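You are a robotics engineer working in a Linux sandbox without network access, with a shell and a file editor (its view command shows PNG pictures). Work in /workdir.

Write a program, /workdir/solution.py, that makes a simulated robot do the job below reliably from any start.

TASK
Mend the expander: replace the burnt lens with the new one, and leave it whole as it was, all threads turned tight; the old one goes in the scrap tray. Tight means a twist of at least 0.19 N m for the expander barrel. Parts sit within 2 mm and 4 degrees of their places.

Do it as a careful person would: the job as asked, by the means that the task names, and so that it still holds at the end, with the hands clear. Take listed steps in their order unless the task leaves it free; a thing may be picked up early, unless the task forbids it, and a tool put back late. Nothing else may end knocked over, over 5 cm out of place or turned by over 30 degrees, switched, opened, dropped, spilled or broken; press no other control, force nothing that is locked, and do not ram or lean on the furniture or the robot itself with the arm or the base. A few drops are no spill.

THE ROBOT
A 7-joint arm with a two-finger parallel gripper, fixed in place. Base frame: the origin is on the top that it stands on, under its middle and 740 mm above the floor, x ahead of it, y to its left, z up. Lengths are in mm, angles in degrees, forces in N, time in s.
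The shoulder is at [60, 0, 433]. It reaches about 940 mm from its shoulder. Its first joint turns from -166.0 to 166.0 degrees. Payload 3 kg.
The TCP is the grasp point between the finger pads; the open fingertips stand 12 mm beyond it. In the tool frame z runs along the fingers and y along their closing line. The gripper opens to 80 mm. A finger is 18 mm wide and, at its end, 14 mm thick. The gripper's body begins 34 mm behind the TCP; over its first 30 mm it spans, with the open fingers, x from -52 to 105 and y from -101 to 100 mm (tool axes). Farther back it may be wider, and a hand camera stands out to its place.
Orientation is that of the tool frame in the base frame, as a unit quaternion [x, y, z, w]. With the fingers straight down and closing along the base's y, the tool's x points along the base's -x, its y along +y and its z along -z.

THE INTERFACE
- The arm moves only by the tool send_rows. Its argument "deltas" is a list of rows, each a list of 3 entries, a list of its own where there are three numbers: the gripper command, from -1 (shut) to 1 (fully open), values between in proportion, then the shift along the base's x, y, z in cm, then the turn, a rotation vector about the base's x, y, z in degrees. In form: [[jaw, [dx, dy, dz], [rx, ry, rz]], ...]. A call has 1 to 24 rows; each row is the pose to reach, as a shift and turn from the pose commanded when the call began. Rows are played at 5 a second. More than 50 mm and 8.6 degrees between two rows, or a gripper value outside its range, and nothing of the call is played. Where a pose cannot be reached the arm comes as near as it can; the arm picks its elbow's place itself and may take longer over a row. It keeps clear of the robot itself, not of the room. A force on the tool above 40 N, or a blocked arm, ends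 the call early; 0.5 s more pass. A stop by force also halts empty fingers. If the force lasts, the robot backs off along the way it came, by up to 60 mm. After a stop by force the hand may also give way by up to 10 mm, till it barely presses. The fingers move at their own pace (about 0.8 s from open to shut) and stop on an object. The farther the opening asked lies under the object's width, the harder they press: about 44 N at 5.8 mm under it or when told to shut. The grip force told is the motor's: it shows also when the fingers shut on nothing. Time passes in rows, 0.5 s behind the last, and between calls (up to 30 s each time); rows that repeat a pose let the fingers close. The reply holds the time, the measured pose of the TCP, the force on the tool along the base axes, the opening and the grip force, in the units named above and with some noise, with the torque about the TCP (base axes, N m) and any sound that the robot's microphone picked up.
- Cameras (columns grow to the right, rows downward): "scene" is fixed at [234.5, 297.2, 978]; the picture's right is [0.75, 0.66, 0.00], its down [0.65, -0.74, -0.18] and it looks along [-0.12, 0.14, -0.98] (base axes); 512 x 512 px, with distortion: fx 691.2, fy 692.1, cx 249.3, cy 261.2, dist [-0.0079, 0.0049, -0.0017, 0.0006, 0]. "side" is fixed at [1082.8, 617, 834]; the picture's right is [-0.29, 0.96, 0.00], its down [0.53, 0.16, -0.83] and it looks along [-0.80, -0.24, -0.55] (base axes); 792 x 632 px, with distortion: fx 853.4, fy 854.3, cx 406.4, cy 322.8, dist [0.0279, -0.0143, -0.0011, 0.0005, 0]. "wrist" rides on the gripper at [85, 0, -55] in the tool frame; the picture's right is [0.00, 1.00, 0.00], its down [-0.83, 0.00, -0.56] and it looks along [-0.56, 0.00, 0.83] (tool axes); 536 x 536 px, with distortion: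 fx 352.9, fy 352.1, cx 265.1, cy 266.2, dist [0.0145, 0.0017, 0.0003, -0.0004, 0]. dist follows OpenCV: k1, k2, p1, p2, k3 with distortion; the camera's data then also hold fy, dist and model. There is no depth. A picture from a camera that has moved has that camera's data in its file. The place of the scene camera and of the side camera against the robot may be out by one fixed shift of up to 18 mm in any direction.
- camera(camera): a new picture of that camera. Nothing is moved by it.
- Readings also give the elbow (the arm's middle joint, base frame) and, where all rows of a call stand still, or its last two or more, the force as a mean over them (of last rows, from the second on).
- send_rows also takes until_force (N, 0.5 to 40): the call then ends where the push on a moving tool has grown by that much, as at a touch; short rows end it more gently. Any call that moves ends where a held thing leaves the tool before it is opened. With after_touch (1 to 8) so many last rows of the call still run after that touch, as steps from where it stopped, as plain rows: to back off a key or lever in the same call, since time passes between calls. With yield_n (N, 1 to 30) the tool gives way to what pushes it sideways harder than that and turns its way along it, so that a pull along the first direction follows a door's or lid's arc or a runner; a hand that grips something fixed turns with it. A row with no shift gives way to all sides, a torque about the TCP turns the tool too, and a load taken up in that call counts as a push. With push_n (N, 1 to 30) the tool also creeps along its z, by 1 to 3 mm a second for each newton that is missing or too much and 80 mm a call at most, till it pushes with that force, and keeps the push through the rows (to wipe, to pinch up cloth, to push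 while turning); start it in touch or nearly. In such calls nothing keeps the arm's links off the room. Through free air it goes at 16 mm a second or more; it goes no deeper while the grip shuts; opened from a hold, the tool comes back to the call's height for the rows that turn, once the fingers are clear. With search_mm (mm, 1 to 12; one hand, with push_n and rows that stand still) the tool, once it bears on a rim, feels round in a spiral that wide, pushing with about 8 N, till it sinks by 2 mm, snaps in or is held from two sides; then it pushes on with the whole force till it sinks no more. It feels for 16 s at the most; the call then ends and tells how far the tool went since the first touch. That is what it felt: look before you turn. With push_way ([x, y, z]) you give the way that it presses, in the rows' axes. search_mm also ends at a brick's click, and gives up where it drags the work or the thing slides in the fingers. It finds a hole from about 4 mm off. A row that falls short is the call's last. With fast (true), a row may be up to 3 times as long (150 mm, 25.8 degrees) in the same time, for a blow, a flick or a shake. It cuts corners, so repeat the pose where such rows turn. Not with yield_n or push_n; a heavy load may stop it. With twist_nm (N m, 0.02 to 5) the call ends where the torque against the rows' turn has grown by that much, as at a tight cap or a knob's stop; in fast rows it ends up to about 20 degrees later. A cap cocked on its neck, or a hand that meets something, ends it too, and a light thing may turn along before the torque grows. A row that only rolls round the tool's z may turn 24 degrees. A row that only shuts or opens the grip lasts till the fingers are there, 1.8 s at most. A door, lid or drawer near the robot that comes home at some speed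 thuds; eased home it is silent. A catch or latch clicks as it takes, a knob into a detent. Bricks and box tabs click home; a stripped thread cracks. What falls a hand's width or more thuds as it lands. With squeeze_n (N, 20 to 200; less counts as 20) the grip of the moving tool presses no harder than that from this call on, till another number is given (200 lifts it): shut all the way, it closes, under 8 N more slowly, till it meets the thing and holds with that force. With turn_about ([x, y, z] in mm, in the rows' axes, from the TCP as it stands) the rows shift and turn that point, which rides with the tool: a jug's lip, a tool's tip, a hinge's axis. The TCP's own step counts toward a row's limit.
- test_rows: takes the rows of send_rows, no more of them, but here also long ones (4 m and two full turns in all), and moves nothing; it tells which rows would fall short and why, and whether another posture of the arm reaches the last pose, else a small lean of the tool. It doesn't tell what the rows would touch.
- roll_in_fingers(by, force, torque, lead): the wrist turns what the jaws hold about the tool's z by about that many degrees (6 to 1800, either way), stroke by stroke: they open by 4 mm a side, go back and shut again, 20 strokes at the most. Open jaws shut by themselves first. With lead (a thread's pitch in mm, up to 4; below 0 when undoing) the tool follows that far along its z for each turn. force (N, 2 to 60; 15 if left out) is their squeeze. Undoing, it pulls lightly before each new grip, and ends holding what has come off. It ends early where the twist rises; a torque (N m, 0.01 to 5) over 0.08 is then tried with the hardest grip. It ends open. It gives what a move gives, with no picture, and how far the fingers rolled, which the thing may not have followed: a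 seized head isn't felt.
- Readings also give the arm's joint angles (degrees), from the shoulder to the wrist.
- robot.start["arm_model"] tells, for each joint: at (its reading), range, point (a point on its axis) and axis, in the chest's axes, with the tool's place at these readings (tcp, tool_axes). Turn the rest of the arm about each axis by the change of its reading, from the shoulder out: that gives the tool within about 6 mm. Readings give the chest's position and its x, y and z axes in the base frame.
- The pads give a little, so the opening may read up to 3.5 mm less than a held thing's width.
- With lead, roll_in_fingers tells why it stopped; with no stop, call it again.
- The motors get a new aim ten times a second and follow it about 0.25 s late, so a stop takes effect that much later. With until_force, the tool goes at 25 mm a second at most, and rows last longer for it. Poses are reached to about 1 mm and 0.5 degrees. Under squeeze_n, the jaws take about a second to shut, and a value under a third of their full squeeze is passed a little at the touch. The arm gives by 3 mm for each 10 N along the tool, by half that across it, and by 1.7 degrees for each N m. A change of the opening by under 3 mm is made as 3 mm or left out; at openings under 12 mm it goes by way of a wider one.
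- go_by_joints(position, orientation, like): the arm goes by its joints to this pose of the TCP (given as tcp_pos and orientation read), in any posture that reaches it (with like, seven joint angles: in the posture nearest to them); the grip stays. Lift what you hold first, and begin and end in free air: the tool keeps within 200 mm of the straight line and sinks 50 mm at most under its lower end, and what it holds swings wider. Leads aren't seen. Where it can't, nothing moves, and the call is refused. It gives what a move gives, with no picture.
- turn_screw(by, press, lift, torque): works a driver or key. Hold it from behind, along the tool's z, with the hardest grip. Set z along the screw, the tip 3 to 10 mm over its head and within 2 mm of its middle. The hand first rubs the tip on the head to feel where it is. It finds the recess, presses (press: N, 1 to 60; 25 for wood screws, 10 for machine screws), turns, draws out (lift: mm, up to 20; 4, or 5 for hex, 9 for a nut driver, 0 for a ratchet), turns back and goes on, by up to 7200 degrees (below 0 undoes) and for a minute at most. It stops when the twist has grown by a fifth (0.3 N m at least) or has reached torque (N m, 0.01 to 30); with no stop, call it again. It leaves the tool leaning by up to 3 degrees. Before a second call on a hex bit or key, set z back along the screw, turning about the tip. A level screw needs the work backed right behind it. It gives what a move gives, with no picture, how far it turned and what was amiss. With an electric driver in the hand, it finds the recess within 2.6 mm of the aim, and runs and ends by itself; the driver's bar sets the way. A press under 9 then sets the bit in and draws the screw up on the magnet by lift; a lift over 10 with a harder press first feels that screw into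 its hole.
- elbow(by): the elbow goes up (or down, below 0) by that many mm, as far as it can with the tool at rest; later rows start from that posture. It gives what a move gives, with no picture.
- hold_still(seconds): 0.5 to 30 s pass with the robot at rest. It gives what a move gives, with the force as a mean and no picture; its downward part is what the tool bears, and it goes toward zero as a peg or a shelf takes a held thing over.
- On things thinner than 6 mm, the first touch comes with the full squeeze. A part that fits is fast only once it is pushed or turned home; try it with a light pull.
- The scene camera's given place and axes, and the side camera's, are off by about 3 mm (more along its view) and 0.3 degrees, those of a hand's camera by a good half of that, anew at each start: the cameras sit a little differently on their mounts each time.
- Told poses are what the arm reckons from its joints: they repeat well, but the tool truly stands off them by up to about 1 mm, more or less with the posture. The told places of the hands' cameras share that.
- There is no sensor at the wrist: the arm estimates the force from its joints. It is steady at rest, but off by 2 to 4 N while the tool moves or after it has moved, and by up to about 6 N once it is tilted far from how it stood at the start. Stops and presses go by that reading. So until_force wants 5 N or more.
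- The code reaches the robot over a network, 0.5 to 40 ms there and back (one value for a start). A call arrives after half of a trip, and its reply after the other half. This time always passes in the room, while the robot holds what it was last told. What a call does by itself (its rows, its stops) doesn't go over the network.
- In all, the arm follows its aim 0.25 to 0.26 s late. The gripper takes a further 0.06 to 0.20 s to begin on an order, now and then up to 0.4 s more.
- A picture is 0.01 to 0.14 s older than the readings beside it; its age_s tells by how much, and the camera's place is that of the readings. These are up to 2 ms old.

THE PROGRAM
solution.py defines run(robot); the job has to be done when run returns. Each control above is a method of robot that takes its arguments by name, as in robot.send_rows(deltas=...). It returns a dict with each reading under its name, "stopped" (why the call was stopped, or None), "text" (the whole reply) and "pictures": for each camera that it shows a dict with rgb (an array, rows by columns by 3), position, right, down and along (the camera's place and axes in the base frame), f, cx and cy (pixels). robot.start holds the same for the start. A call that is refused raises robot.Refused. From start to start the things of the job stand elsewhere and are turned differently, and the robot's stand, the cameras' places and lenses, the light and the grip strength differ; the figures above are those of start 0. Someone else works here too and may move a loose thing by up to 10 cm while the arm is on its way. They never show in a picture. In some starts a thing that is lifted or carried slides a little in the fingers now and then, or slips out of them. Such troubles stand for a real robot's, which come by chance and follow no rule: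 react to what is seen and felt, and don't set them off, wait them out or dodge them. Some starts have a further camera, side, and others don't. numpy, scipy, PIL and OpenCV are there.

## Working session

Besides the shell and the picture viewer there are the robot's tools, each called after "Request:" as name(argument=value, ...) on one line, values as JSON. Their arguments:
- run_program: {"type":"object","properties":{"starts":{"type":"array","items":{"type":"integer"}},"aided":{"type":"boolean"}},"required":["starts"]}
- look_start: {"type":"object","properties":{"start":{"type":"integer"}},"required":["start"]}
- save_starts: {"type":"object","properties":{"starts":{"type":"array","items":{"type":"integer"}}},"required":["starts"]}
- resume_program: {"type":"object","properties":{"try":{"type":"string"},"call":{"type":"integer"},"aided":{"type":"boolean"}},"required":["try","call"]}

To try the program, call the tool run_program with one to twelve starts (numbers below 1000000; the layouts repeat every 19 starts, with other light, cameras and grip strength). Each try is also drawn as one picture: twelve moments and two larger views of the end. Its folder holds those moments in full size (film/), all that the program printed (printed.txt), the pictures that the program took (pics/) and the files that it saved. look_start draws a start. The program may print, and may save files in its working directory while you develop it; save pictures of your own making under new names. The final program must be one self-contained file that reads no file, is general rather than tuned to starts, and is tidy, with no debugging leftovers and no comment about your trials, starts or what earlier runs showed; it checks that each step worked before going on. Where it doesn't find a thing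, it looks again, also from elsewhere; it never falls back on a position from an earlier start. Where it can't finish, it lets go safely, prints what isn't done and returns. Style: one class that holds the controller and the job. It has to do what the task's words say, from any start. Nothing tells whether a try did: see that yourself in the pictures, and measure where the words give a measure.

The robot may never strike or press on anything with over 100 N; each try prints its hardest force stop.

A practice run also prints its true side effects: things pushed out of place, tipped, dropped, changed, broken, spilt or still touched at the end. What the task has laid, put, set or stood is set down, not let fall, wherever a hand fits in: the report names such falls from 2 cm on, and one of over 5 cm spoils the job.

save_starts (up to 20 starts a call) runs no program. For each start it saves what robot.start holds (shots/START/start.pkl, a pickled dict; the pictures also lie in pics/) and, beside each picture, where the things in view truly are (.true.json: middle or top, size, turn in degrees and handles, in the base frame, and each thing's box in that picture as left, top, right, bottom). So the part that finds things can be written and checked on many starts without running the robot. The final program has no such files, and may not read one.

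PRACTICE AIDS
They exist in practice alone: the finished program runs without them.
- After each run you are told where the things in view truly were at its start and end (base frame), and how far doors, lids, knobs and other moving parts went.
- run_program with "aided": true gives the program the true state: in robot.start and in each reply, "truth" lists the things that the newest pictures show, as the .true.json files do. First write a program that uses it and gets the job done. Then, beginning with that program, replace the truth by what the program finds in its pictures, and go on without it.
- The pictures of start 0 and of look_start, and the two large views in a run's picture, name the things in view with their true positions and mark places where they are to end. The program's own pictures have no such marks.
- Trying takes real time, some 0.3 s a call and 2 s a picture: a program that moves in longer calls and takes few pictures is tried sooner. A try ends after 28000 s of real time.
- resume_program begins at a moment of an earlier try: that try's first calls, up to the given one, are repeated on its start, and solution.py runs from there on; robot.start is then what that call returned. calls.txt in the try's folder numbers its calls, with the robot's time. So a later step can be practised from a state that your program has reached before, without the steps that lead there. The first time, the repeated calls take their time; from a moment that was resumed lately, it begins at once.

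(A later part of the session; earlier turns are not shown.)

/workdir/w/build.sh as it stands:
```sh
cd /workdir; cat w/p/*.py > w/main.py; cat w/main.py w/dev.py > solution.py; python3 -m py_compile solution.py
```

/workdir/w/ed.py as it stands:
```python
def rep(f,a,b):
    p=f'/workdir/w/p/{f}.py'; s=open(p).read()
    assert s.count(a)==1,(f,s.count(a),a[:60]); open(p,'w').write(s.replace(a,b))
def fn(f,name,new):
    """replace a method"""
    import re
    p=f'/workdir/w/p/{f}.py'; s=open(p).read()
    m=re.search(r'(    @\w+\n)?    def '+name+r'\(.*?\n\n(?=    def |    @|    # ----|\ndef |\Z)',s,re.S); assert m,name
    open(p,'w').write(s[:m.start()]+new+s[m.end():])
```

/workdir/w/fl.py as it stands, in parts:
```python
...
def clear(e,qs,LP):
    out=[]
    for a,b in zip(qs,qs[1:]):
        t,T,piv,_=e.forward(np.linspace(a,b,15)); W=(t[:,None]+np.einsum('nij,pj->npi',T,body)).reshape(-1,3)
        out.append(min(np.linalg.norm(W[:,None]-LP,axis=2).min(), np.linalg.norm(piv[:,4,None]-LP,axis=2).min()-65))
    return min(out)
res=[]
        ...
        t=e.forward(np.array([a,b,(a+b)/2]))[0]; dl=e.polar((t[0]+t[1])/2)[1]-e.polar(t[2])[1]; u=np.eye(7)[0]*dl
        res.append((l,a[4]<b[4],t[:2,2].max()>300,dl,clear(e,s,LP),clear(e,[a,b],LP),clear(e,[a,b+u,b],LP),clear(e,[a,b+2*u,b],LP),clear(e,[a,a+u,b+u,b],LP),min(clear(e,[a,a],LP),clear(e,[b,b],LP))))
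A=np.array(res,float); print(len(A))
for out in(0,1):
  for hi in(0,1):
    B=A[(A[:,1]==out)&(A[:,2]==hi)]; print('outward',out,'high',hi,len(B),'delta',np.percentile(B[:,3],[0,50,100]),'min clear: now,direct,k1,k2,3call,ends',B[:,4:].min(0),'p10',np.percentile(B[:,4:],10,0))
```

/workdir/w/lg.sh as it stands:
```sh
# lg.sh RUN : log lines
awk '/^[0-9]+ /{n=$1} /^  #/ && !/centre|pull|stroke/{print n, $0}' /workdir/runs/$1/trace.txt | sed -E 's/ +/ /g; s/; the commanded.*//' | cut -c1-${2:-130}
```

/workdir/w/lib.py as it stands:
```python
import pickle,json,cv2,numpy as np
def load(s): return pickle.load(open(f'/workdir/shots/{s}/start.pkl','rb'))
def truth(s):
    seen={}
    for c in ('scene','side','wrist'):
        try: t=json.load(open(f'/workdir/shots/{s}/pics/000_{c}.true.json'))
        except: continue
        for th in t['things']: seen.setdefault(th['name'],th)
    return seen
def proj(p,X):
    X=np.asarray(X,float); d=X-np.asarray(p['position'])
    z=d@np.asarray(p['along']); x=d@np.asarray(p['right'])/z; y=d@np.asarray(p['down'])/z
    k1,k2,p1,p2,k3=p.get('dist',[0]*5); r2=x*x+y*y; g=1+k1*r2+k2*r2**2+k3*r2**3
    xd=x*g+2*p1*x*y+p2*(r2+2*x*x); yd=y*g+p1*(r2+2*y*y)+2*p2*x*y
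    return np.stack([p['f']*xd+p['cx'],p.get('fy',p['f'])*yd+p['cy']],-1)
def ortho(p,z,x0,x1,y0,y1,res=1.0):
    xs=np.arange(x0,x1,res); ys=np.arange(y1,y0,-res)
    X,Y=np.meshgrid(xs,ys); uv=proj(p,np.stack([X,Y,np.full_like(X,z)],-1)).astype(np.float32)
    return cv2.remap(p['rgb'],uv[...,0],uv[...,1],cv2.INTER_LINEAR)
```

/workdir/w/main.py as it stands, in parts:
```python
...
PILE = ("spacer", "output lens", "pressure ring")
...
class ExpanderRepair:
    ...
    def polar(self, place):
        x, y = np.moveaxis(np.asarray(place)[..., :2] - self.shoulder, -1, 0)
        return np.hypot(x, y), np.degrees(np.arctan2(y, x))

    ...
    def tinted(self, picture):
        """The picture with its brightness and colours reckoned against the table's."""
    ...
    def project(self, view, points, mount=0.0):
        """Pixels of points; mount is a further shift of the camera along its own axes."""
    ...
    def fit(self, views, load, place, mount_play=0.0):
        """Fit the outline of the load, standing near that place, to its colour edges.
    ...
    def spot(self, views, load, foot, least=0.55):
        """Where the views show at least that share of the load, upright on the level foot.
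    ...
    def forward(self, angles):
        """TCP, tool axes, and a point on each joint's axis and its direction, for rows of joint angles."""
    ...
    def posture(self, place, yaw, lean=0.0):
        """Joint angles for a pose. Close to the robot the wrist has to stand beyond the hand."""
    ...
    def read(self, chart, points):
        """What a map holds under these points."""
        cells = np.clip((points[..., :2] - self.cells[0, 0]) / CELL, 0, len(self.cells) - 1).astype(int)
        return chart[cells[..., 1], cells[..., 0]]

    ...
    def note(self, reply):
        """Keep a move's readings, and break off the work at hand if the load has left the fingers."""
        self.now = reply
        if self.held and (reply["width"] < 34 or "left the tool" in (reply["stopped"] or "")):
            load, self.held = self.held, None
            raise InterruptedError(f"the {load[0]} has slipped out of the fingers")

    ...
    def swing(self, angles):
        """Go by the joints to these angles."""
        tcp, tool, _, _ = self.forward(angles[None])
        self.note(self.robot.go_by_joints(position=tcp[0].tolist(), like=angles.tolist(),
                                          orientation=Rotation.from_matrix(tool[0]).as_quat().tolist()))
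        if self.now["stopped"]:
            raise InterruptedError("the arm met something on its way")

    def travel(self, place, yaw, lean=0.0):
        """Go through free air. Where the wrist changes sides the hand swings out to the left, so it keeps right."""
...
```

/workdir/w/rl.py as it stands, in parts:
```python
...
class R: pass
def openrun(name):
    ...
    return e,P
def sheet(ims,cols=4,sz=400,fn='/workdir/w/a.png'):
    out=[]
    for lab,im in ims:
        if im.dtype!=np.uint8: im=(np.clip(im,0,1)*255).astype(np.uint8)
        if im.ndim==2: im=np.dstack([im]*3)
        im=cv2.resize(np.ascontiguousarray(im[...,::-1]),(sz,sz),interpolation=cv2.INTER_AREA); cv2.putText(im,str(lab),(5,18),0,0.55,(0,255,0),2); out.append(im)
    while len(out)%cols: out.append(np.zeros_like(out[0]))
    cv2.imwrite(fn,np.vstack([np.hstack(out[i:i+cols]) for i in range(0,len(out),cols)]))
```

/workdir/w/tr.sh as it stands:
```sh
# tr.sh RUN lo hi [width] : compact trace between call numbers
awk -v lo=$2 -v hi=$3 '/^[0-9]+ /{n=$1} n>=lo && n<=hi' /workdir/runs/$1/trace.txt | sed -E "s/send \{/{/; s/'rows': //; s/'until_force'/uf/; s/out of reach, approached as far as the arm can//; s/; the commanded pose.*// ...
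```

```bash
cd /workdir; cat > w/gba.py <<'E'
exec(open('/workdir/w/rl.py').read())
r=R(); r.start=load(10); e=ExpanderRepair(r)
D=sum([pickle.load(open(f,'rb')) for f in glob.glob('/workdir/runs/044*/gb.pkl')],[])
F=[]
for k,q0,g,q,p,st in D:
    t,T,_,_=e.forward(np.linspace(q0,g,30)); z=T[:,:,2]; tilt=np.degrees(np.arccos(-z[:,2].clip(-1,1)))
    s=np.linspace(0,1,30)[:,None]; zl=z[0]*(1-s)+z[-1]*s; zl/=np.linalg.norm(zl,axis=1,keepdims=True)
    dev=np.degrees(np.arccos((z*zl).sum(1).clip(-1,1))).max()
    F.append((q is None,tilt.max(),tilt[1:-1].max()-max(tilt[0],tilt[-1]),dev,np.degrees(np.arccos((z@z[0]).clip(-1,1))).max(),tilt[-1],abs(g[4]-q0[4]),0 if q is None else abs(np.array(q)-g).max()))
F=np.array(F); ref=F[:,0]>0; print(len(F),ref.sum())
for i,n in enumerate(['max tilt','over ends','dev from lerp','from start','end tilt','dq5'],1):
    print(n,'ok',np.percentile(F[~ref,i],[50,90,99,100]),'refused',np.percentile(F[ref,i],[0,1,10,50]))
print('off',np.percentile(F[~ref,7],[50,90,99,100]))
import matplotlib
E
python3 w/gba.py 2>&1 | head -9
```

```text
1480 850
max tilt ok [13.02 16.93 19.19 20.04] refused [ 7.26  8.68 11.08 14.87]
over ends ok [-0.04  0.89  1.89  4.17] refused [-0.3  -0.17 -0.01  1.79]
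dev from lerp ok [1.87 4.94 8.44 9.64] refused [1.37 1.8  3.01 6.97]
from start ok [10.17 15.81 18.44 19.91] refused [ 3.68  5.02  8.63 13.77]
end tilt ok [ 9.37 15.82 18.42 20.04] refused [0.   0.   0.   6.65]
dq5 ok [ 48.52  74.05  97.23 111.98] refused [35.39 48.43 56.46 98.2 ]
off [ 1.68  4.06 11.16 65.8 ]
Traceback (most recent call last):
```

```bash
cd /workdir; cat >> w/gba.py <<'E'
E
sed -i '/^import matplotlib/d' w/gba.py; cat >> w/gba.py <<'E'
im=np.full((520,1040,3),255,np.uint8)
T0=np.array([np.degrees(np.arccos(-e.forward(np.array([d[1]]))[1][0,2,2].clip(-1,1))) for d in D])
for f,t0 in zip(F,T0):
    c=(0,0,255) if f[0] else (0,160,0)
    cv2.circle(im,(int(f[1]*22),510-int(f[3]*30)),2,c,-1)
    cv2.circle(im,(520+int(f[6]*3.3),510-int(f[3]*30)),2,c,-1)
for k in range(0,17,2): cv2.putText(im,str(k),(0,514-k*30),0,.4,(0,0,0))
cv2.imwrite('/workdir/w/a.png',im)
for d,f in zip(D,F):
    if f[0] and f[3]<1.9: print(np.round(d[1]).astype(int),d[2].round().astype(int),f[1:7].round(1))
E
python3 w/gba.py | tail -n +9 | head -12
```

```text
[ 10  14 -19 152 -74  -8 -66] [  20   19  -26  145 -111  -17  -95] [17.   0.1  1.5  7.2 13.5 36. ]
[   1   18  -26  150 -114  -12 -135] [ -1  13 -16 154 -75  -3 -96] [13.8 -0.   1.4  5.6 13.8 39.2]
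[  -2   15  -19  152  -95   -7 -110] [ -2  10 -10 157 -46   3 -69] [14.   0.9  1.8  4.8 11.4 48.5]
[ 11  13 -21 152 -75  -6 -82] [  16   17  -30  147 -111  -15 -114] [17.7  0.   1.4  6.6 13.9 35.4]
[  7  21 -22 142 -99 -10 -89] [  0  21 -15 142 -64  -1 -58] [19.1  0.6  1.4  6.8 18.5 35.4]
[ -12   20  -26  151 -142  -14 -153] [ -15   18  -17  153  -92   -6 -102] [ 9.3 -0.1  1.7  9.3  9.3 49.8]
[ -2  17 -16 153 -97  -8 -69] [ -1  14  -9 157 -48  -1 -33] [11.3  0.7  1.4  3.7  9.5 49. ]
[-12  17 -19 150 -95 -13 -98] [-11  13 -11 158 -48  -5 -72] [15.2  0.6  1.6  4.9 12.3 47.3]
[  21   15  -30  158 -142  -12   37] [ 15  11 -19 161 -92  -4 -36] [ 8.6 -0.1  1.6  8.7  8.6 49.7]
[  17   12  -23  160 -112   -7   -6] [ 11   9 -12 162 -57   1 -88] [ 9.3  0.5  1.8  4.6  8.8 55.6]
```

View /workdir/w/a.png

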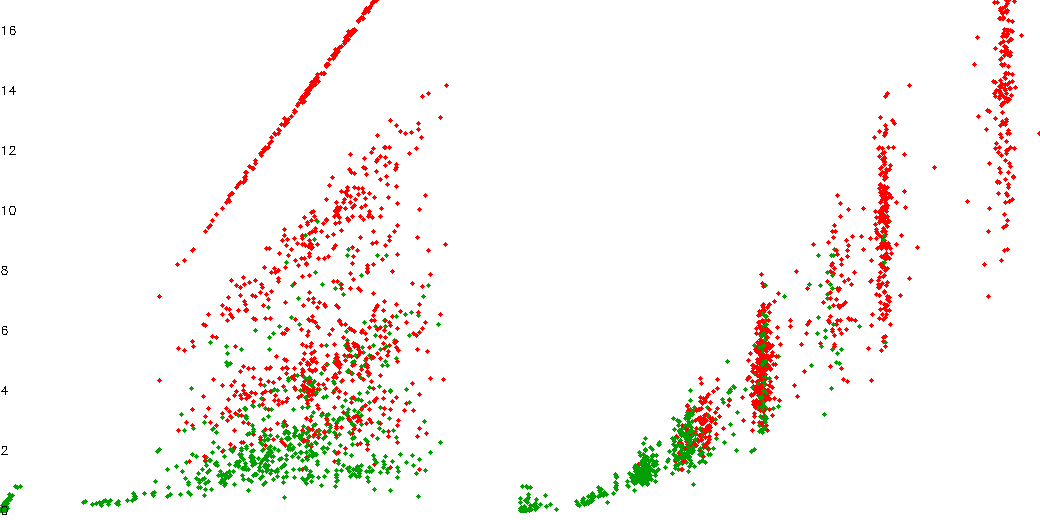

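```bash
cd /workdir; cat > w/gbb.py <<'E'
exec(open('/workdir/w/rl.py').read())
r=R(); r.start=load(10); e=ExpanderRepair(r)
D=sum([pickle.load(open(f,'rb')) for f in glob.glob('/workdir/runs/044*/gb.pkl')],[])
F=[]
for k,q0,g,q,p,st in D:
    t,T,_,_=e.forward(np.linspace(q0,g,30)); u=T@T[0][2]; tl=np.degrees(np.arccos(u[:,2].clip(-1,1)))
    F.append((q is None,tl.max(),tl[-1],abs(g-q0).max(),abs(g-q0)[:6].max(),np.linalg.norm((g-q0)),e.polar(t)[0].min(),t[:,2].max()))
F=np.array(F); im=np.full((520,1560,3),255,np.uint8)
for f in F:
    c=(0,0,255) if f[0] else (0,160,0)
    cv2.circle(im,(int(f[2]*22),510-int(f[1]*22)),2,c,-1)
    cv2.circle(im,(520+int(f[3]*2),510-int(f[4]*3)),2,c,-1)
    cv2.circle(im,(1040+int((f[6]-200)*2),510-int(f[4]*3)),2,c,-1)
cv2.imwrite('/workdir/w/a.png',im)
E
python3 w/gbb.py
```

```text
(no output)
```

View /workdir/w/a.png

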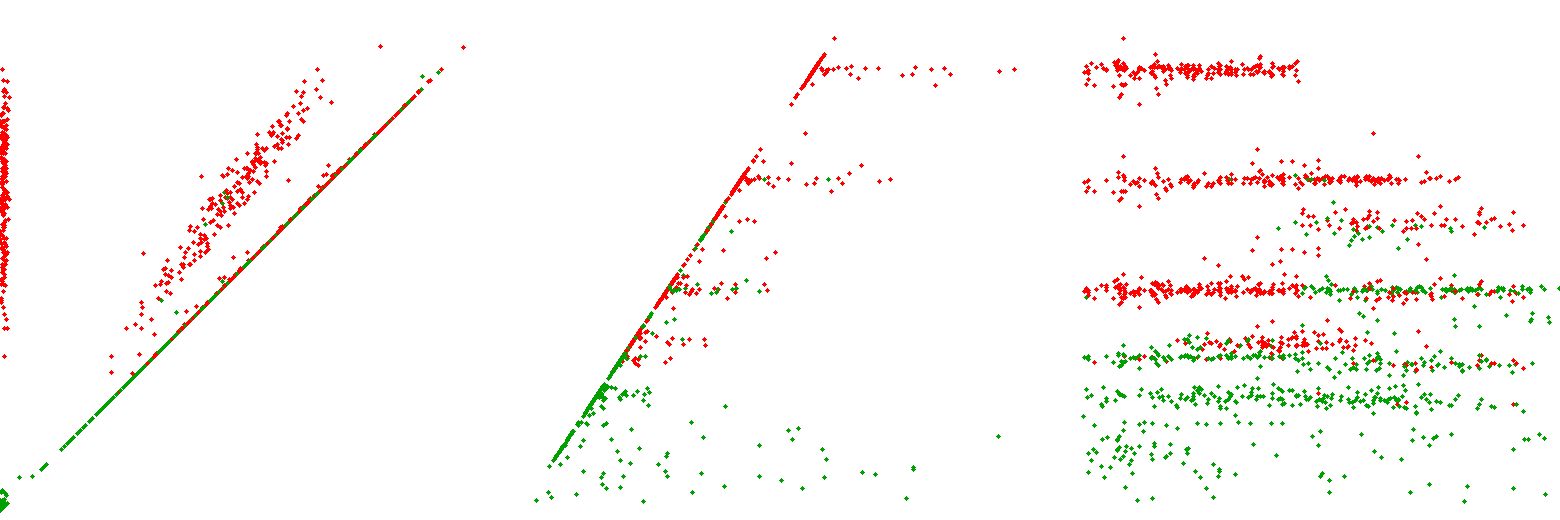

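```bash
cd /workdir; python3 - <<'E'
s=open('w/fl.py').read()
a=s.index("        res.append("); b=s.index("A=np.array")
s=s[:a]+'''        def staged(n):
            qs=[a]
            for sh in np.arange(1,n)/n:
                q=a+sh*(b-a); q[0]+=e.polar(t[0]+sh*(t[1]-t[0]))[1]-e.polar(e.forward(q[None])[0][0])[1]; qs.append(q)
            return qs+[b]
        res.append((l,a[4]<b[4],t[:2,2].max()>300,dl,clear(e,s,LP),clear(e,[a,b],LP),clear(e,staged(2),LP),clear(e,staged(5),LP),min(clear(e,[a,a],LP),clear(e,[b,b],LP))))
'''+s[b:].replace('now,direct,k1,k2,3call,ends','was,direct,2,5,ends')
open('w/fl.py','w').write(s)
E
python3 w/fl.py
```

```text
181
outward 0 high 0 70 delta [-11.33  -8.75   2.13] min clear: was,direct,2,5,ends [52.22 19.63 43.08 55.81 69.95] p10 [87.36 74.27 88.14 93.66 93.67]
outward 0 high 1 22 delta [-3.39  3.42 16.75] min clear: was,direct,2,5,ends [29.23 34.18 11.69  6.82 78.73] p10 [62.97 58.13 32.97 25.74 81.46]
outward 1 high 0 68 delta [-12.78  -6.45   0.47] min clear: was,direct,2,5,ends [53.48 35.54 55.32 49.79 64.86] p10 [78.24 73.18 84.86 86.66 93.94]
outward 1 high 1 21 delta [ 2.3   9.36 18.16] min clear: was,direct,2,5,ends [ 28.95  42.85  18.23  30.47 101.59] p10 [ 37.55  63.68  37.14  39.26 115.82]
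```

```bash
cd /workdir/w; cat > e.py <<'E'
from ed import *
fn('5move','swing','''    def swing(self, angles, splits=2):
        """Go by the joints to these angles; a way that is refused is tried again in halves."""
        tcp, tool, _, _ = self.forward(angles[None])
        try:
            self.note(self.robot.go_by_joints(position=tcp[0].tolist(), like=angles.tolist(),
                                              orientation=Rotation.from_matrix(tool[0]).as_quat().tolist()))
        except self.robot.Refused:
            if not splits:
                raise
            self.swing((angles + self.now["joint angles"]) / 2, splits - 1)
            self.swing(angles, splits - 1)
        if self.now["stopped"]:
            raise InterruptedError("the arm met something on its way")

''')
fn('5move','travel','''    def travel(self, place, yaw, lean=0.0):
        """Go through free air. The wrist changes sides in stages, turned so that the hand does not swing out left."""
        start, origin, goal = np.array(self.now["joint angles"]), self.tcp, self.posture(place, yaw, lean)
        stages = abs(goal[4] - start[4]) // (31 if self.held else 55) + 1
        for share in np.arange(1, stages) / stages:
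            angles = start + share * (goal - start)
            swerve = self.polar(self.forward(angles[None])[0][0])[1] - self.polar(origin + share * (place - origin))[1]
            angles[0] -= max(swerve, 0)
            self.swing(angles)
        self.swing(goal)

''')
E
python3 e.py; sh build.sh; cd ..; sed -i 's/q\[0\]+=\(e.polar(t\[0\]+sh\*(t\[1\]-t\[0\]))\[1\]-e.polar(e.forward(q\[None\])\[0\]\[0\])\[1\]\);/q[0]+=min(0,\1);/; s/staged(2)/staged(3)/' w/fl.py; python3 w/fl.py
```

```text
181
outward 0 high 0 70 delta [-11.33  -8.75   2.13] min clear: was,direct,2,5,ends [52.22 19.63 54.   55.81 69.95] p10 [87.36 74.27 92.84 93.66 93.67]
outward 0 high 1 22 delta [-3.39  3.42 16.75] min clear: was,direct,2,5,ends [29.23 34.18 34.18 33.02 78.73] p10 [62.97 58.13 60.13 61.08 81.46]
outward 1 high 0 68 delta [-12.78  -6.45   0.47] min clear: was,direct,2,5,ends [53.48 35.54 49.56 49.79 64.86] p10 [78.24 73.18 82.05 86.66 93.94]
outward 1 high 1 21 delta [ 2.3   9.36 18.16] min clear: was,direct,2,5,ends [ 28.95  42.85  42.77  46.1  101.59] p10 [ 37.55  63.68  63.68  63.42 115.82]
```

Request:
run_program(starts=[21,68,72,81,83,62])

```text
start 21: the program ran to its end; ended at 416 s after 258 calls; force stops 0; side effects: none; picture: runs/045_start21/film.png
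truly, at the start (base frame, mm): new lens middle [262.0, -25.0, 9.0], turned 94.0 degrees; output lens middle [280.0, 47.0, 83.0], turned 0.0 degrees; pressure ring middle [280.0, 47.0, 95.0], turned 0.0 degrees; expander barrel middle [280.0, 47.0, 69.0], turned 0.0 degrees; exp scrap top [495.0, 92.0, 4.0], turned -2.0 degrees; expander leaflet middle [165.0, 327.0, 133.0], turned -12.0 degrees; slotted post middle [635.0, 157.0, 55.0], turned -2.0 degrees; scrap tray middle [495.0, 92.0, 13.0], turned -2.0 degrees
truly, at the end (base frame, mm): new lens middle [280.0, 47.0, 46.0], turned 94.0 degrees; output lens middle [280.0, 47.0, 83.0], turned 70.0 degrees; pressure ring middle [280.0, 47.0, 95.0], turned 70.0 degrees; expander barrel middle [280.0, 47.0, 69.0], turned 5.0 degrees; burnt lens middle [495.0, 91.0, 13.0], turned -60.0 degrees; exp scrap top [495.0, 92.0, 4.0], turned -2.0 degrees; scrap tray middle [495.0, 92.0, 13.0], turned -2.0 degrees; slotted post middle [635.0, 157.0, 55.0], turned -2.0 degrees
The expander is mended.

start 68: the program ran to its end; ended at 418 s after 264 calls; force stops 0; side effects: none; picture: runs/045_start68/film.png
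truly, at the start (base frame, mm): new lens middle [168.0, -356.0, 9.0], turned -170.0 degrees; output lens middle [97.0, -280.0, 83.0], turned -90.0 degrees; pressure ring middle [97.0, -280.0, 95.0], turned -90.0 degrees; expander barrel middle [97.0, -280.0, 69.0], turned -90.0 degrees; exp scrap top [30.0, -448.0, 4.0], turned -21.0 degrees; expander leaflet middle [337.0, -291.0, 133.0], turned -97.0 degrees
truly, at the end (base frame, mm): new lens middle [97.0, -280.0, 46.0], turned -178.0 degrees; output lens middle [97.0, -281.0, 83.0], turned -162.0 degrees; pressure ring middle [97.0, -281.0, 95.0], turned -162.0 degrees; expander barrel middle [97.0, -280.0, 69.0], turned -83.0 degrees; burnt lens middle [30.0, -449.0, 13.0], turned -135.0 degrees; exp scrap top [30.0, -448.0, 4.0], turned -21.0 degrees; expander leaflet middle [337.0, -291.0, 133.0], turned -97.0 degrees; scrap tray middle [30.0, -448.0, 13.0], turned -21.0 degrees; slotted post middle [207.0, -635.0, 55.0], turned -92.0 degrees
The expander is mended.

start 72: the program ran to its end; ended at 535 s after 360 calls; force stops 0; side effects: none; picture: runs/045_start72/film.png
truly, at the start (base frame, mm): new lens middle [384.0, 212.0, 9.0], turned -87.0 degrees; output lens middle [200.0, 196.0, 83.0], turned 45.0 degrees; pressure ring middle [200.0, 196.0, 95.0], turned 45.0 degrees; expander barrel middle [200.0, 196.0, 69.0], turned 45.0 degrees; exp scrap top [305.0, 326.0, 4.0], turned -137.0 degrees; expander leaflet middle [61.0, 472.0, 133.0], turned 44.0 degrees; scrap tray middle [305.0, 326.0, 13.0], turned -137.0 degrees; slotted post middle [373.0, 525.0, 55.0], turned 43.0 degrees; guard roof middle [501.0, 447.0, 16.0], turned 45.0 degrees; beam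 dump middle [437.0, 588.0, 18.0], turned 45.0 degrees
truly, at the end (base frame, mm): new lens middle [200.0, 196.0, 46.0], turned -56.0 degrees; spacer tube middle [197.0, 333.0, 15.0], turned -32.0 degrees; output lens middle [197.0, 325.0, 43.0], turned -7.0 degrees; pressure ring middle [197.0, 336.0, 45.0], turned -7.0 degrees; expander barrel middle [296.0, 92.0, 39.0], turned 89.0 degrees; burnt lens middle [306.0, 326.0, 13.0], turned -3.0 degrees; exp scrap top [305.0, 326.0, 4.0], turned -137.0 degrees; scrap tray middle [305.0, 326.0, 13.0], turned -137.0 degrees; expander leaflet middle [61.0, 472.0, 133.0], turned 44.0 degrees; slotted post middle [373.0, 525.0, 55.0], turned 43.0 degrees
  ! 202 send 148 row 7: the held thing left the tool; the comm []
Taking stock: the spacer has slipped out of the fingers.
Taking stock: the spacer could not be taken where it was.
Taking stock: not found standing upright: pressure ring, spacer.
Taking stock: not found standing upright: pressure ring, spacer.
Taking stock: not found standing upright: pressure ring, spacer.
Stopped: not found standing upright: pressure ring, spacer.
Not done: the expander is not whole; the barrel has not been tightened.

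start 81: the program ran to its end; ended at 485 s after 326 calls; force stops 0; side effects: none; picture: runs/045_start81/film.png
truly, at the start (base frame, mm): new lens middle [64.0, 331.0, 9.0], turned -2.0 degrees; output lens middle [129.0, 267.0, 83.0], turned 45.0 degrees; pressure ring middle [129.0, 267.0, 95.0], turned 45.0 degrees; expander barrel middle [129.0, 267.0, 69.0], turned 45.0 degrees; exp scrap top [282.0, 204.0, 4.0], turned -112.0 degrees; scrap tray middle [282.0, 204.0, 13.0], turned -112.0 degrees; slotted post middle [303.0, 595.0, 55.0], turned 43.0 degrees; guard roof middle [430.0, 518.0, 16.0], turned 45.0 degrees
truly, at the end (base frame, mm): new lens middle [130.0, 267.0, 46.0], turned 110.0 degrees; output lens middle [130.0, 267.0, 83.0], turned 12.0 degrees; pressure ring middle [129.0, 267.0, 95.0], turned 12.0 degrees; expander barrel middle [129.0, 267.0, 69.0], turned 33.0 degrees; burnt lens middle [281.0, 206.0, 13.0], turned 66.0 degrees; exp scrap top [282.0, 204.0, 4.0], turned -112.0 degrees; expander leaflet middle [-78.0, 443.0, 133.0], turned 54.0 degrees; slotted post middle [303.0, 595.0, 55.0], turned 43.0 degrees; scrap tray middle [282.0, 204.0, 13.0], turned -112.0 degrees
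The expander is mended.

start 83: the program ran to its end; ended at 412 s after 258 calls; force stops 0; side effects: none; picture: runs/045_start83/film.png
truly, at the start (base frame, mm): new lens middle [347.0, -17.0, 9.0], turned 150.0 degrees; output lens middle [280.0, 97.0, 83.0], turned 0.0 degrees; pressure ring middle [280.0, 97.0, 95.0], turned 0.0 degrees; expander barrel middle [280.0, 97.0, 69.0], turned 0.0 degrees; exp scrap top [419.0, 124.0, 4.0], turned 118.0 degrees; expander leaflet middle [304.0, 388.0, 133.0], turned 1.0 degrees; scrap tray middle [419.0, 124.0, 13.0], turned 118.0 degrees
truly, at the end (base frame, mm): new lens middle [280.0, 97.0, 46.0], turned 151.0 degrees; output lens middle [280.0, 97.0, 83.0], turned 0.0 degrees; pressure ring middle [280.0, 97.0, 95.0], turned 0.0 degrees; expander barrel middle [280.0, 97.0, 69.0], turned -60.0 degrees; burnt lens middle [420.0, 123.0, 13.0], turned -42.0 degrees; exp scrap top [419.0, 124.0, 4.0], turned 118.0 degrees; scrap tray middle [419.0, 124.0, 13.0], turned 118.0 degrees; expander leaflet middle [304.0, 388.0, 133.0], turned 1.0 degrees; slotted post middle [635.0, 207.0, 55.0], turned -2.0 degrees
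The expander is mended.

start 62: the program ran to its end; ended at 479 s after 320 calls; force stops 0; side effects: none; picture: runs/045_start62/film.png
truly, at the start (base frame, mm): new lens middle [64.0, 331.0, 9.0], turned -2.0 degrees; output lens middle [129.0, 267.0, 83.0], turned 45.0 degrees; pressure ring middle [129.0, 267.0, 95.0], turned 45.0 degrees; expander barrel middle [129.0, 267.0, 69.0], turned 45.0 degrees; exp scrap top [282.0, 204.0, 4.0], turned -112.0 degrees; expander leaflet middle [-78.0, 443.0, 133.0], turned 54.0 degrees
truly, at the end (base frame, mm): new lens middle [129.0, 267.0, 46.0], turned 110.0 degrees; output lens middle [129.0, 267.0, 83.0], turned 12.0 degrees; pressure ring middle [128.0, 267.0, 95.0], turned 12.0 degrees; expander barrel middle [129.0, 267.0, 69.0], turned 34.0 degrees; burnt lens middle [281.0, 206.0, 13.0], turned 67.0 degrees; exp scrap top [282.0, 204.0, 4.0], turned -112.0 degrees; expander leaflet middle [-78.0, 443.0, 133.0], turned 54.0 degrees; slotted post middle [303.0, 595.0, 55.0], turned 43.0 degrees; scrap tray middle [282.0, 204.0, 13.0], turned -112.0 degrees
The expander is mended.
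```

```bash
cd /workdir; grep -c REFUSED runs/045*/trace.txt | tr '\n' ' '; python3 w/dip.py 045 | cut -c1-170; sh w/lg.sh 045_start72 170 | awk '$1>195' | grep -v "seated\|Trace" | head -24; cat > w/t9.py <<'E'
exec(open('/workdir/w/rl.py').read())
e,P=openrun('045_start72'); ks=[k for k in sorted(P) if k>195]; print(ks); ims=[]
for k in ks[:40]:
    v=P[k]; c=e.project(v,np.array([197,333,25.])); d=np.linalg.norm(np.array([197,333,25.])-v['position'])
    if 30<c[0]<506 and 30<c[1]<506 and d<260:
        h=int(20000/d); c=c.astype(int); ims.append((k,np.pad(v['rgb'],((h,h),(h,h),(0,0)))[c[1]:c[1]+2*h,c[0]:c[0]+2*h]))
sheet(ims[:12],cols=6,sz=250)
E
python3 w/t9.py
```

```text
runs/045_start21/trace.txt:0 runs/045_start62/trace.txt:0 runs/045_start68/trace.txt:0 runs/045_start72/trace.txt:0 runs/045_start81/trace.txt:0 runs/045_start83/trace.txt:0 B 35
  lowest near axis [('start62', 219, 114), ('start81', 103, 114), ('start81', 225, 115), ('start83', 189, 115), ('start62', 103, 115), ('start83', 79, 116), ('start72', 1
  lowest [('start83', 188, 112, 0, 16), ('start83', 189, 112, 0, 10), ('start62', 219, 114, 1, 11), ('start62', 218, 114, 0, 16), ('start81', 103, 114, 1, 11), ('start81'
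L 88
  lowest near axis [('start68', 124, 110), ('start21', 121, 111), ('start72', 150, 111), ('start72', 182, 111), ('start83', 121, 112), ('start68', 150, 112), ('start81', 
  lowest [('start68', 125, 108, 0, 13), ('start68', 124, 108, 0, 8), ('start21', 122, 109, 0, 10), ('start21', 121, 109, 0, 6), ('start21', 123, 109, 0, 10), ('start72', 
- 203
  lowest near axis [('start68', 160, 119), ('start21', 136, 121), ('start62', 204, 122), ('start81', 210, 123), ('start72', 192, 124), ('start68', 115, 124), ('start21', 
  lowest [('start68', 160, 117, 2, 12), ('start68', 161, 118, 0, 14), ('start21', 135, 118, 0, 10), ('start21', 136, 118, 0, 8), ('start68', 115, 120, 3, 13), ('start21',
198 # inspect spacer [177.07 319.99 0. ] [-0.78 0.1 0. ] 1.0
202 # MISHAP the spacer has slipped out of the fingers
204 # identified ('spacer', 'output lens', 'pressure ring') [185.62 323.57 0. ]
215 # stock ('new lens',) {('barrel',): array([296.88, 93.84, 0. ]), ('burnt lens',): array([305.76, 328. , 4. ]), ('spacer', 'output lens', 'pressure ring'): array([185.
241 # MISHAP the spacer could not be taken where it was
253 # identified ('output lens',) [187.83 365.09 0. ]
270 # stock ('new lens',) {('barrel',): array([296.88, 93.84, 0. ]), ('burnt lens',): array([305.76, 328. , 4. ]), ('output lens',): array([187.83, 365.09, 0. ])}
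270 # MISHAP not found standing upright: pressure ring, spacer
300 # stock ('new lens',) {('barrel',): array([294.05, 88.92, 0. ]), ('burnt lens',): array([305.12, 324.01, 4. ]), ('output lens',): array([187.83, 365.09, 0. ])}
300 # MISHAP not found standing upright: pressure ring, spacer
330 # stock ('new lens',) {('barrel',): array([293.83, 88.71, 0. ]), ('burnt lens',): array([304.81, 323.84, 4. ]), ('output lens',): array([187.83, 365.09, 0. ])}
330 # MISHAP not found standing upright: pressure ring, spacer
360 # stock ('new lens',) {('barrel',): array([293.71, 89.04, 0. ]), ('burnt lens',): array([304.81, 324.04, 4. ]), ('output lens',): array([187.83, 365.09, 0. ])}
[196, 198, 204, 209, 211, 213, 215, 241, 242, 247, 249, 251, 253, 258, 260, 262, 264, 266, 268, 270, 271, 277, 279, 281, 283, 288, 290, 292, 294, 296, 298, 300, 301, 307, 309, 311, 313, 318, 320, 322, 324, 326, 328, 330, 331, 337, 339, 341, 343, 348, 350, 352, 354, 356, 358, 360]
```

View /workdir/w/a.png

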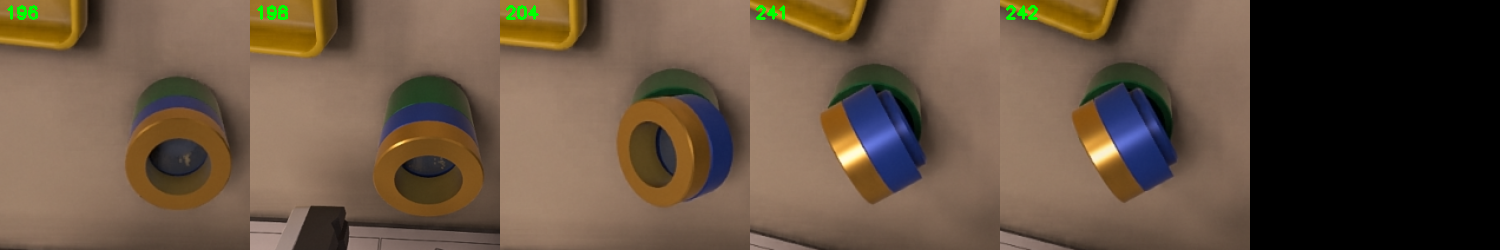

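```bash
cd /workdir; sh w/tr.sh 045_start72 216 240 150 | sed -E 's/R[0-9]+ //; s/np.float64//; s/ tilt [0-9.]+//; s/ q\[.*\]//; s/t[0-9.]+ p/p/'; cat > w/t9.py <<'E'
exec(open('/workdir/w/rl.py').read())
e,P=openrun('045_start72'); v=e.tinted(P[204])
for load in [('spacer',),('spacer','output lens'),PILE]:
    print(load,[(round(float(s),2),p) for s,p in e.spot([v],load,0,0.2)][:2])
print(e.fit([v],('spacer',),np.array([190,330,0.])))
E
python3 w/t9.py
```

```text
216 {(2,0.6,[0.0,0.0,0.0])} p[199.2,195.9,141.0] yaw 56.8 F[-1.6,-0.4,1.7] w63.6 0.0  
217 go_b {} p[216.8,277.3,141.5] yaw 16.3 F[-0.5,-0.5,-0.2] w63.6 0.2  
218 go_b {} p[212.3,328.8,144.6] yaw -13.4 F[-2.2,-0.6,1.2] w63.6 0.0  
219 go_b {} p[185.8,323.5,139.8] yaw -41.5 F[-0.6,0.0,1.0] w63.6 0.0  
220 test_rows {(8,0.6,[-0.2,0.1,-116.8])} every row is in reach
221 {uf: 8,(23,0.6,[-0.2,0.1,-113.8])} p[185.2,323.7,32.3] yaw -41.5 F[-2.9,0.6,2.0] w63.6 0.1 stopped i
222 {uf: 8,(1,0.6,[0.4,-0.1,4.7])} p[186.3,323.9,36.5] yaw -41.5 F[-2.4,0.7,1.9] w63.6 0.1  
223 {'squeeze_n': 40,(2,-1.0,[0.0,0.0,0.0])} p[185.4,323.4,36.6] yaw -41.5 F[-2.1,0.6,2.0] w40.6 27.1  
224 {(2,0.6,[0.0,0.0,0.0])} p[185.4,323.4,36.6] yaw -41.5 F[-2.1,0.5,1.9] w63.6 0.0  
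225 {uf: 8,(3,0.6,[0.2,0.2,13.4])} p[185.9,323.2,49.8] yaw -41.5 F[-1.2,-0.5,1.3] w63.6 0.0  
226 {'squeeze_n': 40,(2,-1.0,[0.0,0.0,0.0])} p[186.4,323.6,50.0] yaw -41.5 F[-1.4,-0.8,0.9] w19.5 27.6  
227 {(2,0.6,[0.0,0.0,0.0])} p[186.4,323.5,50.4] yaw -41.4 F[-1.0,-0.5,1.2] w64.0 0.1  
228 {(2,0.6,[0.0,0.0,0.0])} p[186.3,323.4,50.4] yaw -41.4 F[-0.9,-0.5,1.2] w64.0 0.0  
229 {(5,0.6,[0.0,0.0,89.6])} p[186.2,323.4,139.2] yaw -41.4 F[-0.4,0.3,1.3] w64.0 0.0  
230 go_b {} p[185.6,323.7,140.0] yaw -26.2 F[-1.3,-1.1,-0.8] w64.0 0.0  
231 test_rows {(8,0.6,[0.0,-0.1,-117.0])} every row is in reach
232 {uf: 8,(23,0.6,[0.0,-0.1,-114.0])} p[185.6,323.7,54.2] yaw -26.5 F[-1.6,1.4,2.8] w64.0 0.0 stopped 
233 {uf: 8,(4,0.6,[0.0,-0.1,-17.2])} p[185.6,323.7,48.5] yaw -26.5 F[-2.1,0.5,2.9] w64.0 0.2 stopped i
234 {uf: 8,(1,0.6,[0.0,-0.1,1.5])} p[185.7,323.5,50.1] yaw -26.5 F[-1.6,1.2,2.6] w64.0 0.0  
235 {'squeeze_n': 40,(2,-1.0,[0.0,0.0,0.0])} p[185.5,323.8,51.4] yaw -26.4 F[-1.3,1.6,4.8] w25.0 27.0 
236 {(2,0.6,[0.0,0.0,0.0])} p[185.6,323.2,50.3] yaw -26.4 F[-1.0,0.7,2.2] w64.0 0.0  
237 {(2,0.35,[0.0,0.0,0.0])} p[185.6,323.2,50.2] yaw -26.4 F[-0.9,0.7,2.2] w53.8 0.0  
238 {(5,0.35,[0.0,0.0,89.8])} p[186.0,323.0,139.4] yaw -26.4 F[-1.4,-0.3,0.8] w53.8 0.0  
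239 go_b {} p[185.5,323.8,140.2] yaw -26.3 F[-1.4,-0.3,1.7] w53.8 0.0  
240 test_rows {(8,0.35,[0.1,-0.2,-117.2])} every row is in reach
('spacer',) []
('spacer', 'output lens') [(0.44, array([176.35, 318.38,   0.  ]))]
('spacer', 'output lens', 'pressure ring') [(0.83, array([-175.05,  446.65,    0.  ])), (0.83, array([-175.13,  446.92,    0.  ]))]
(array([176.69, 323.25,   0.  ]), np.float32(0.2361111), array([0., 0., 0.]))
```

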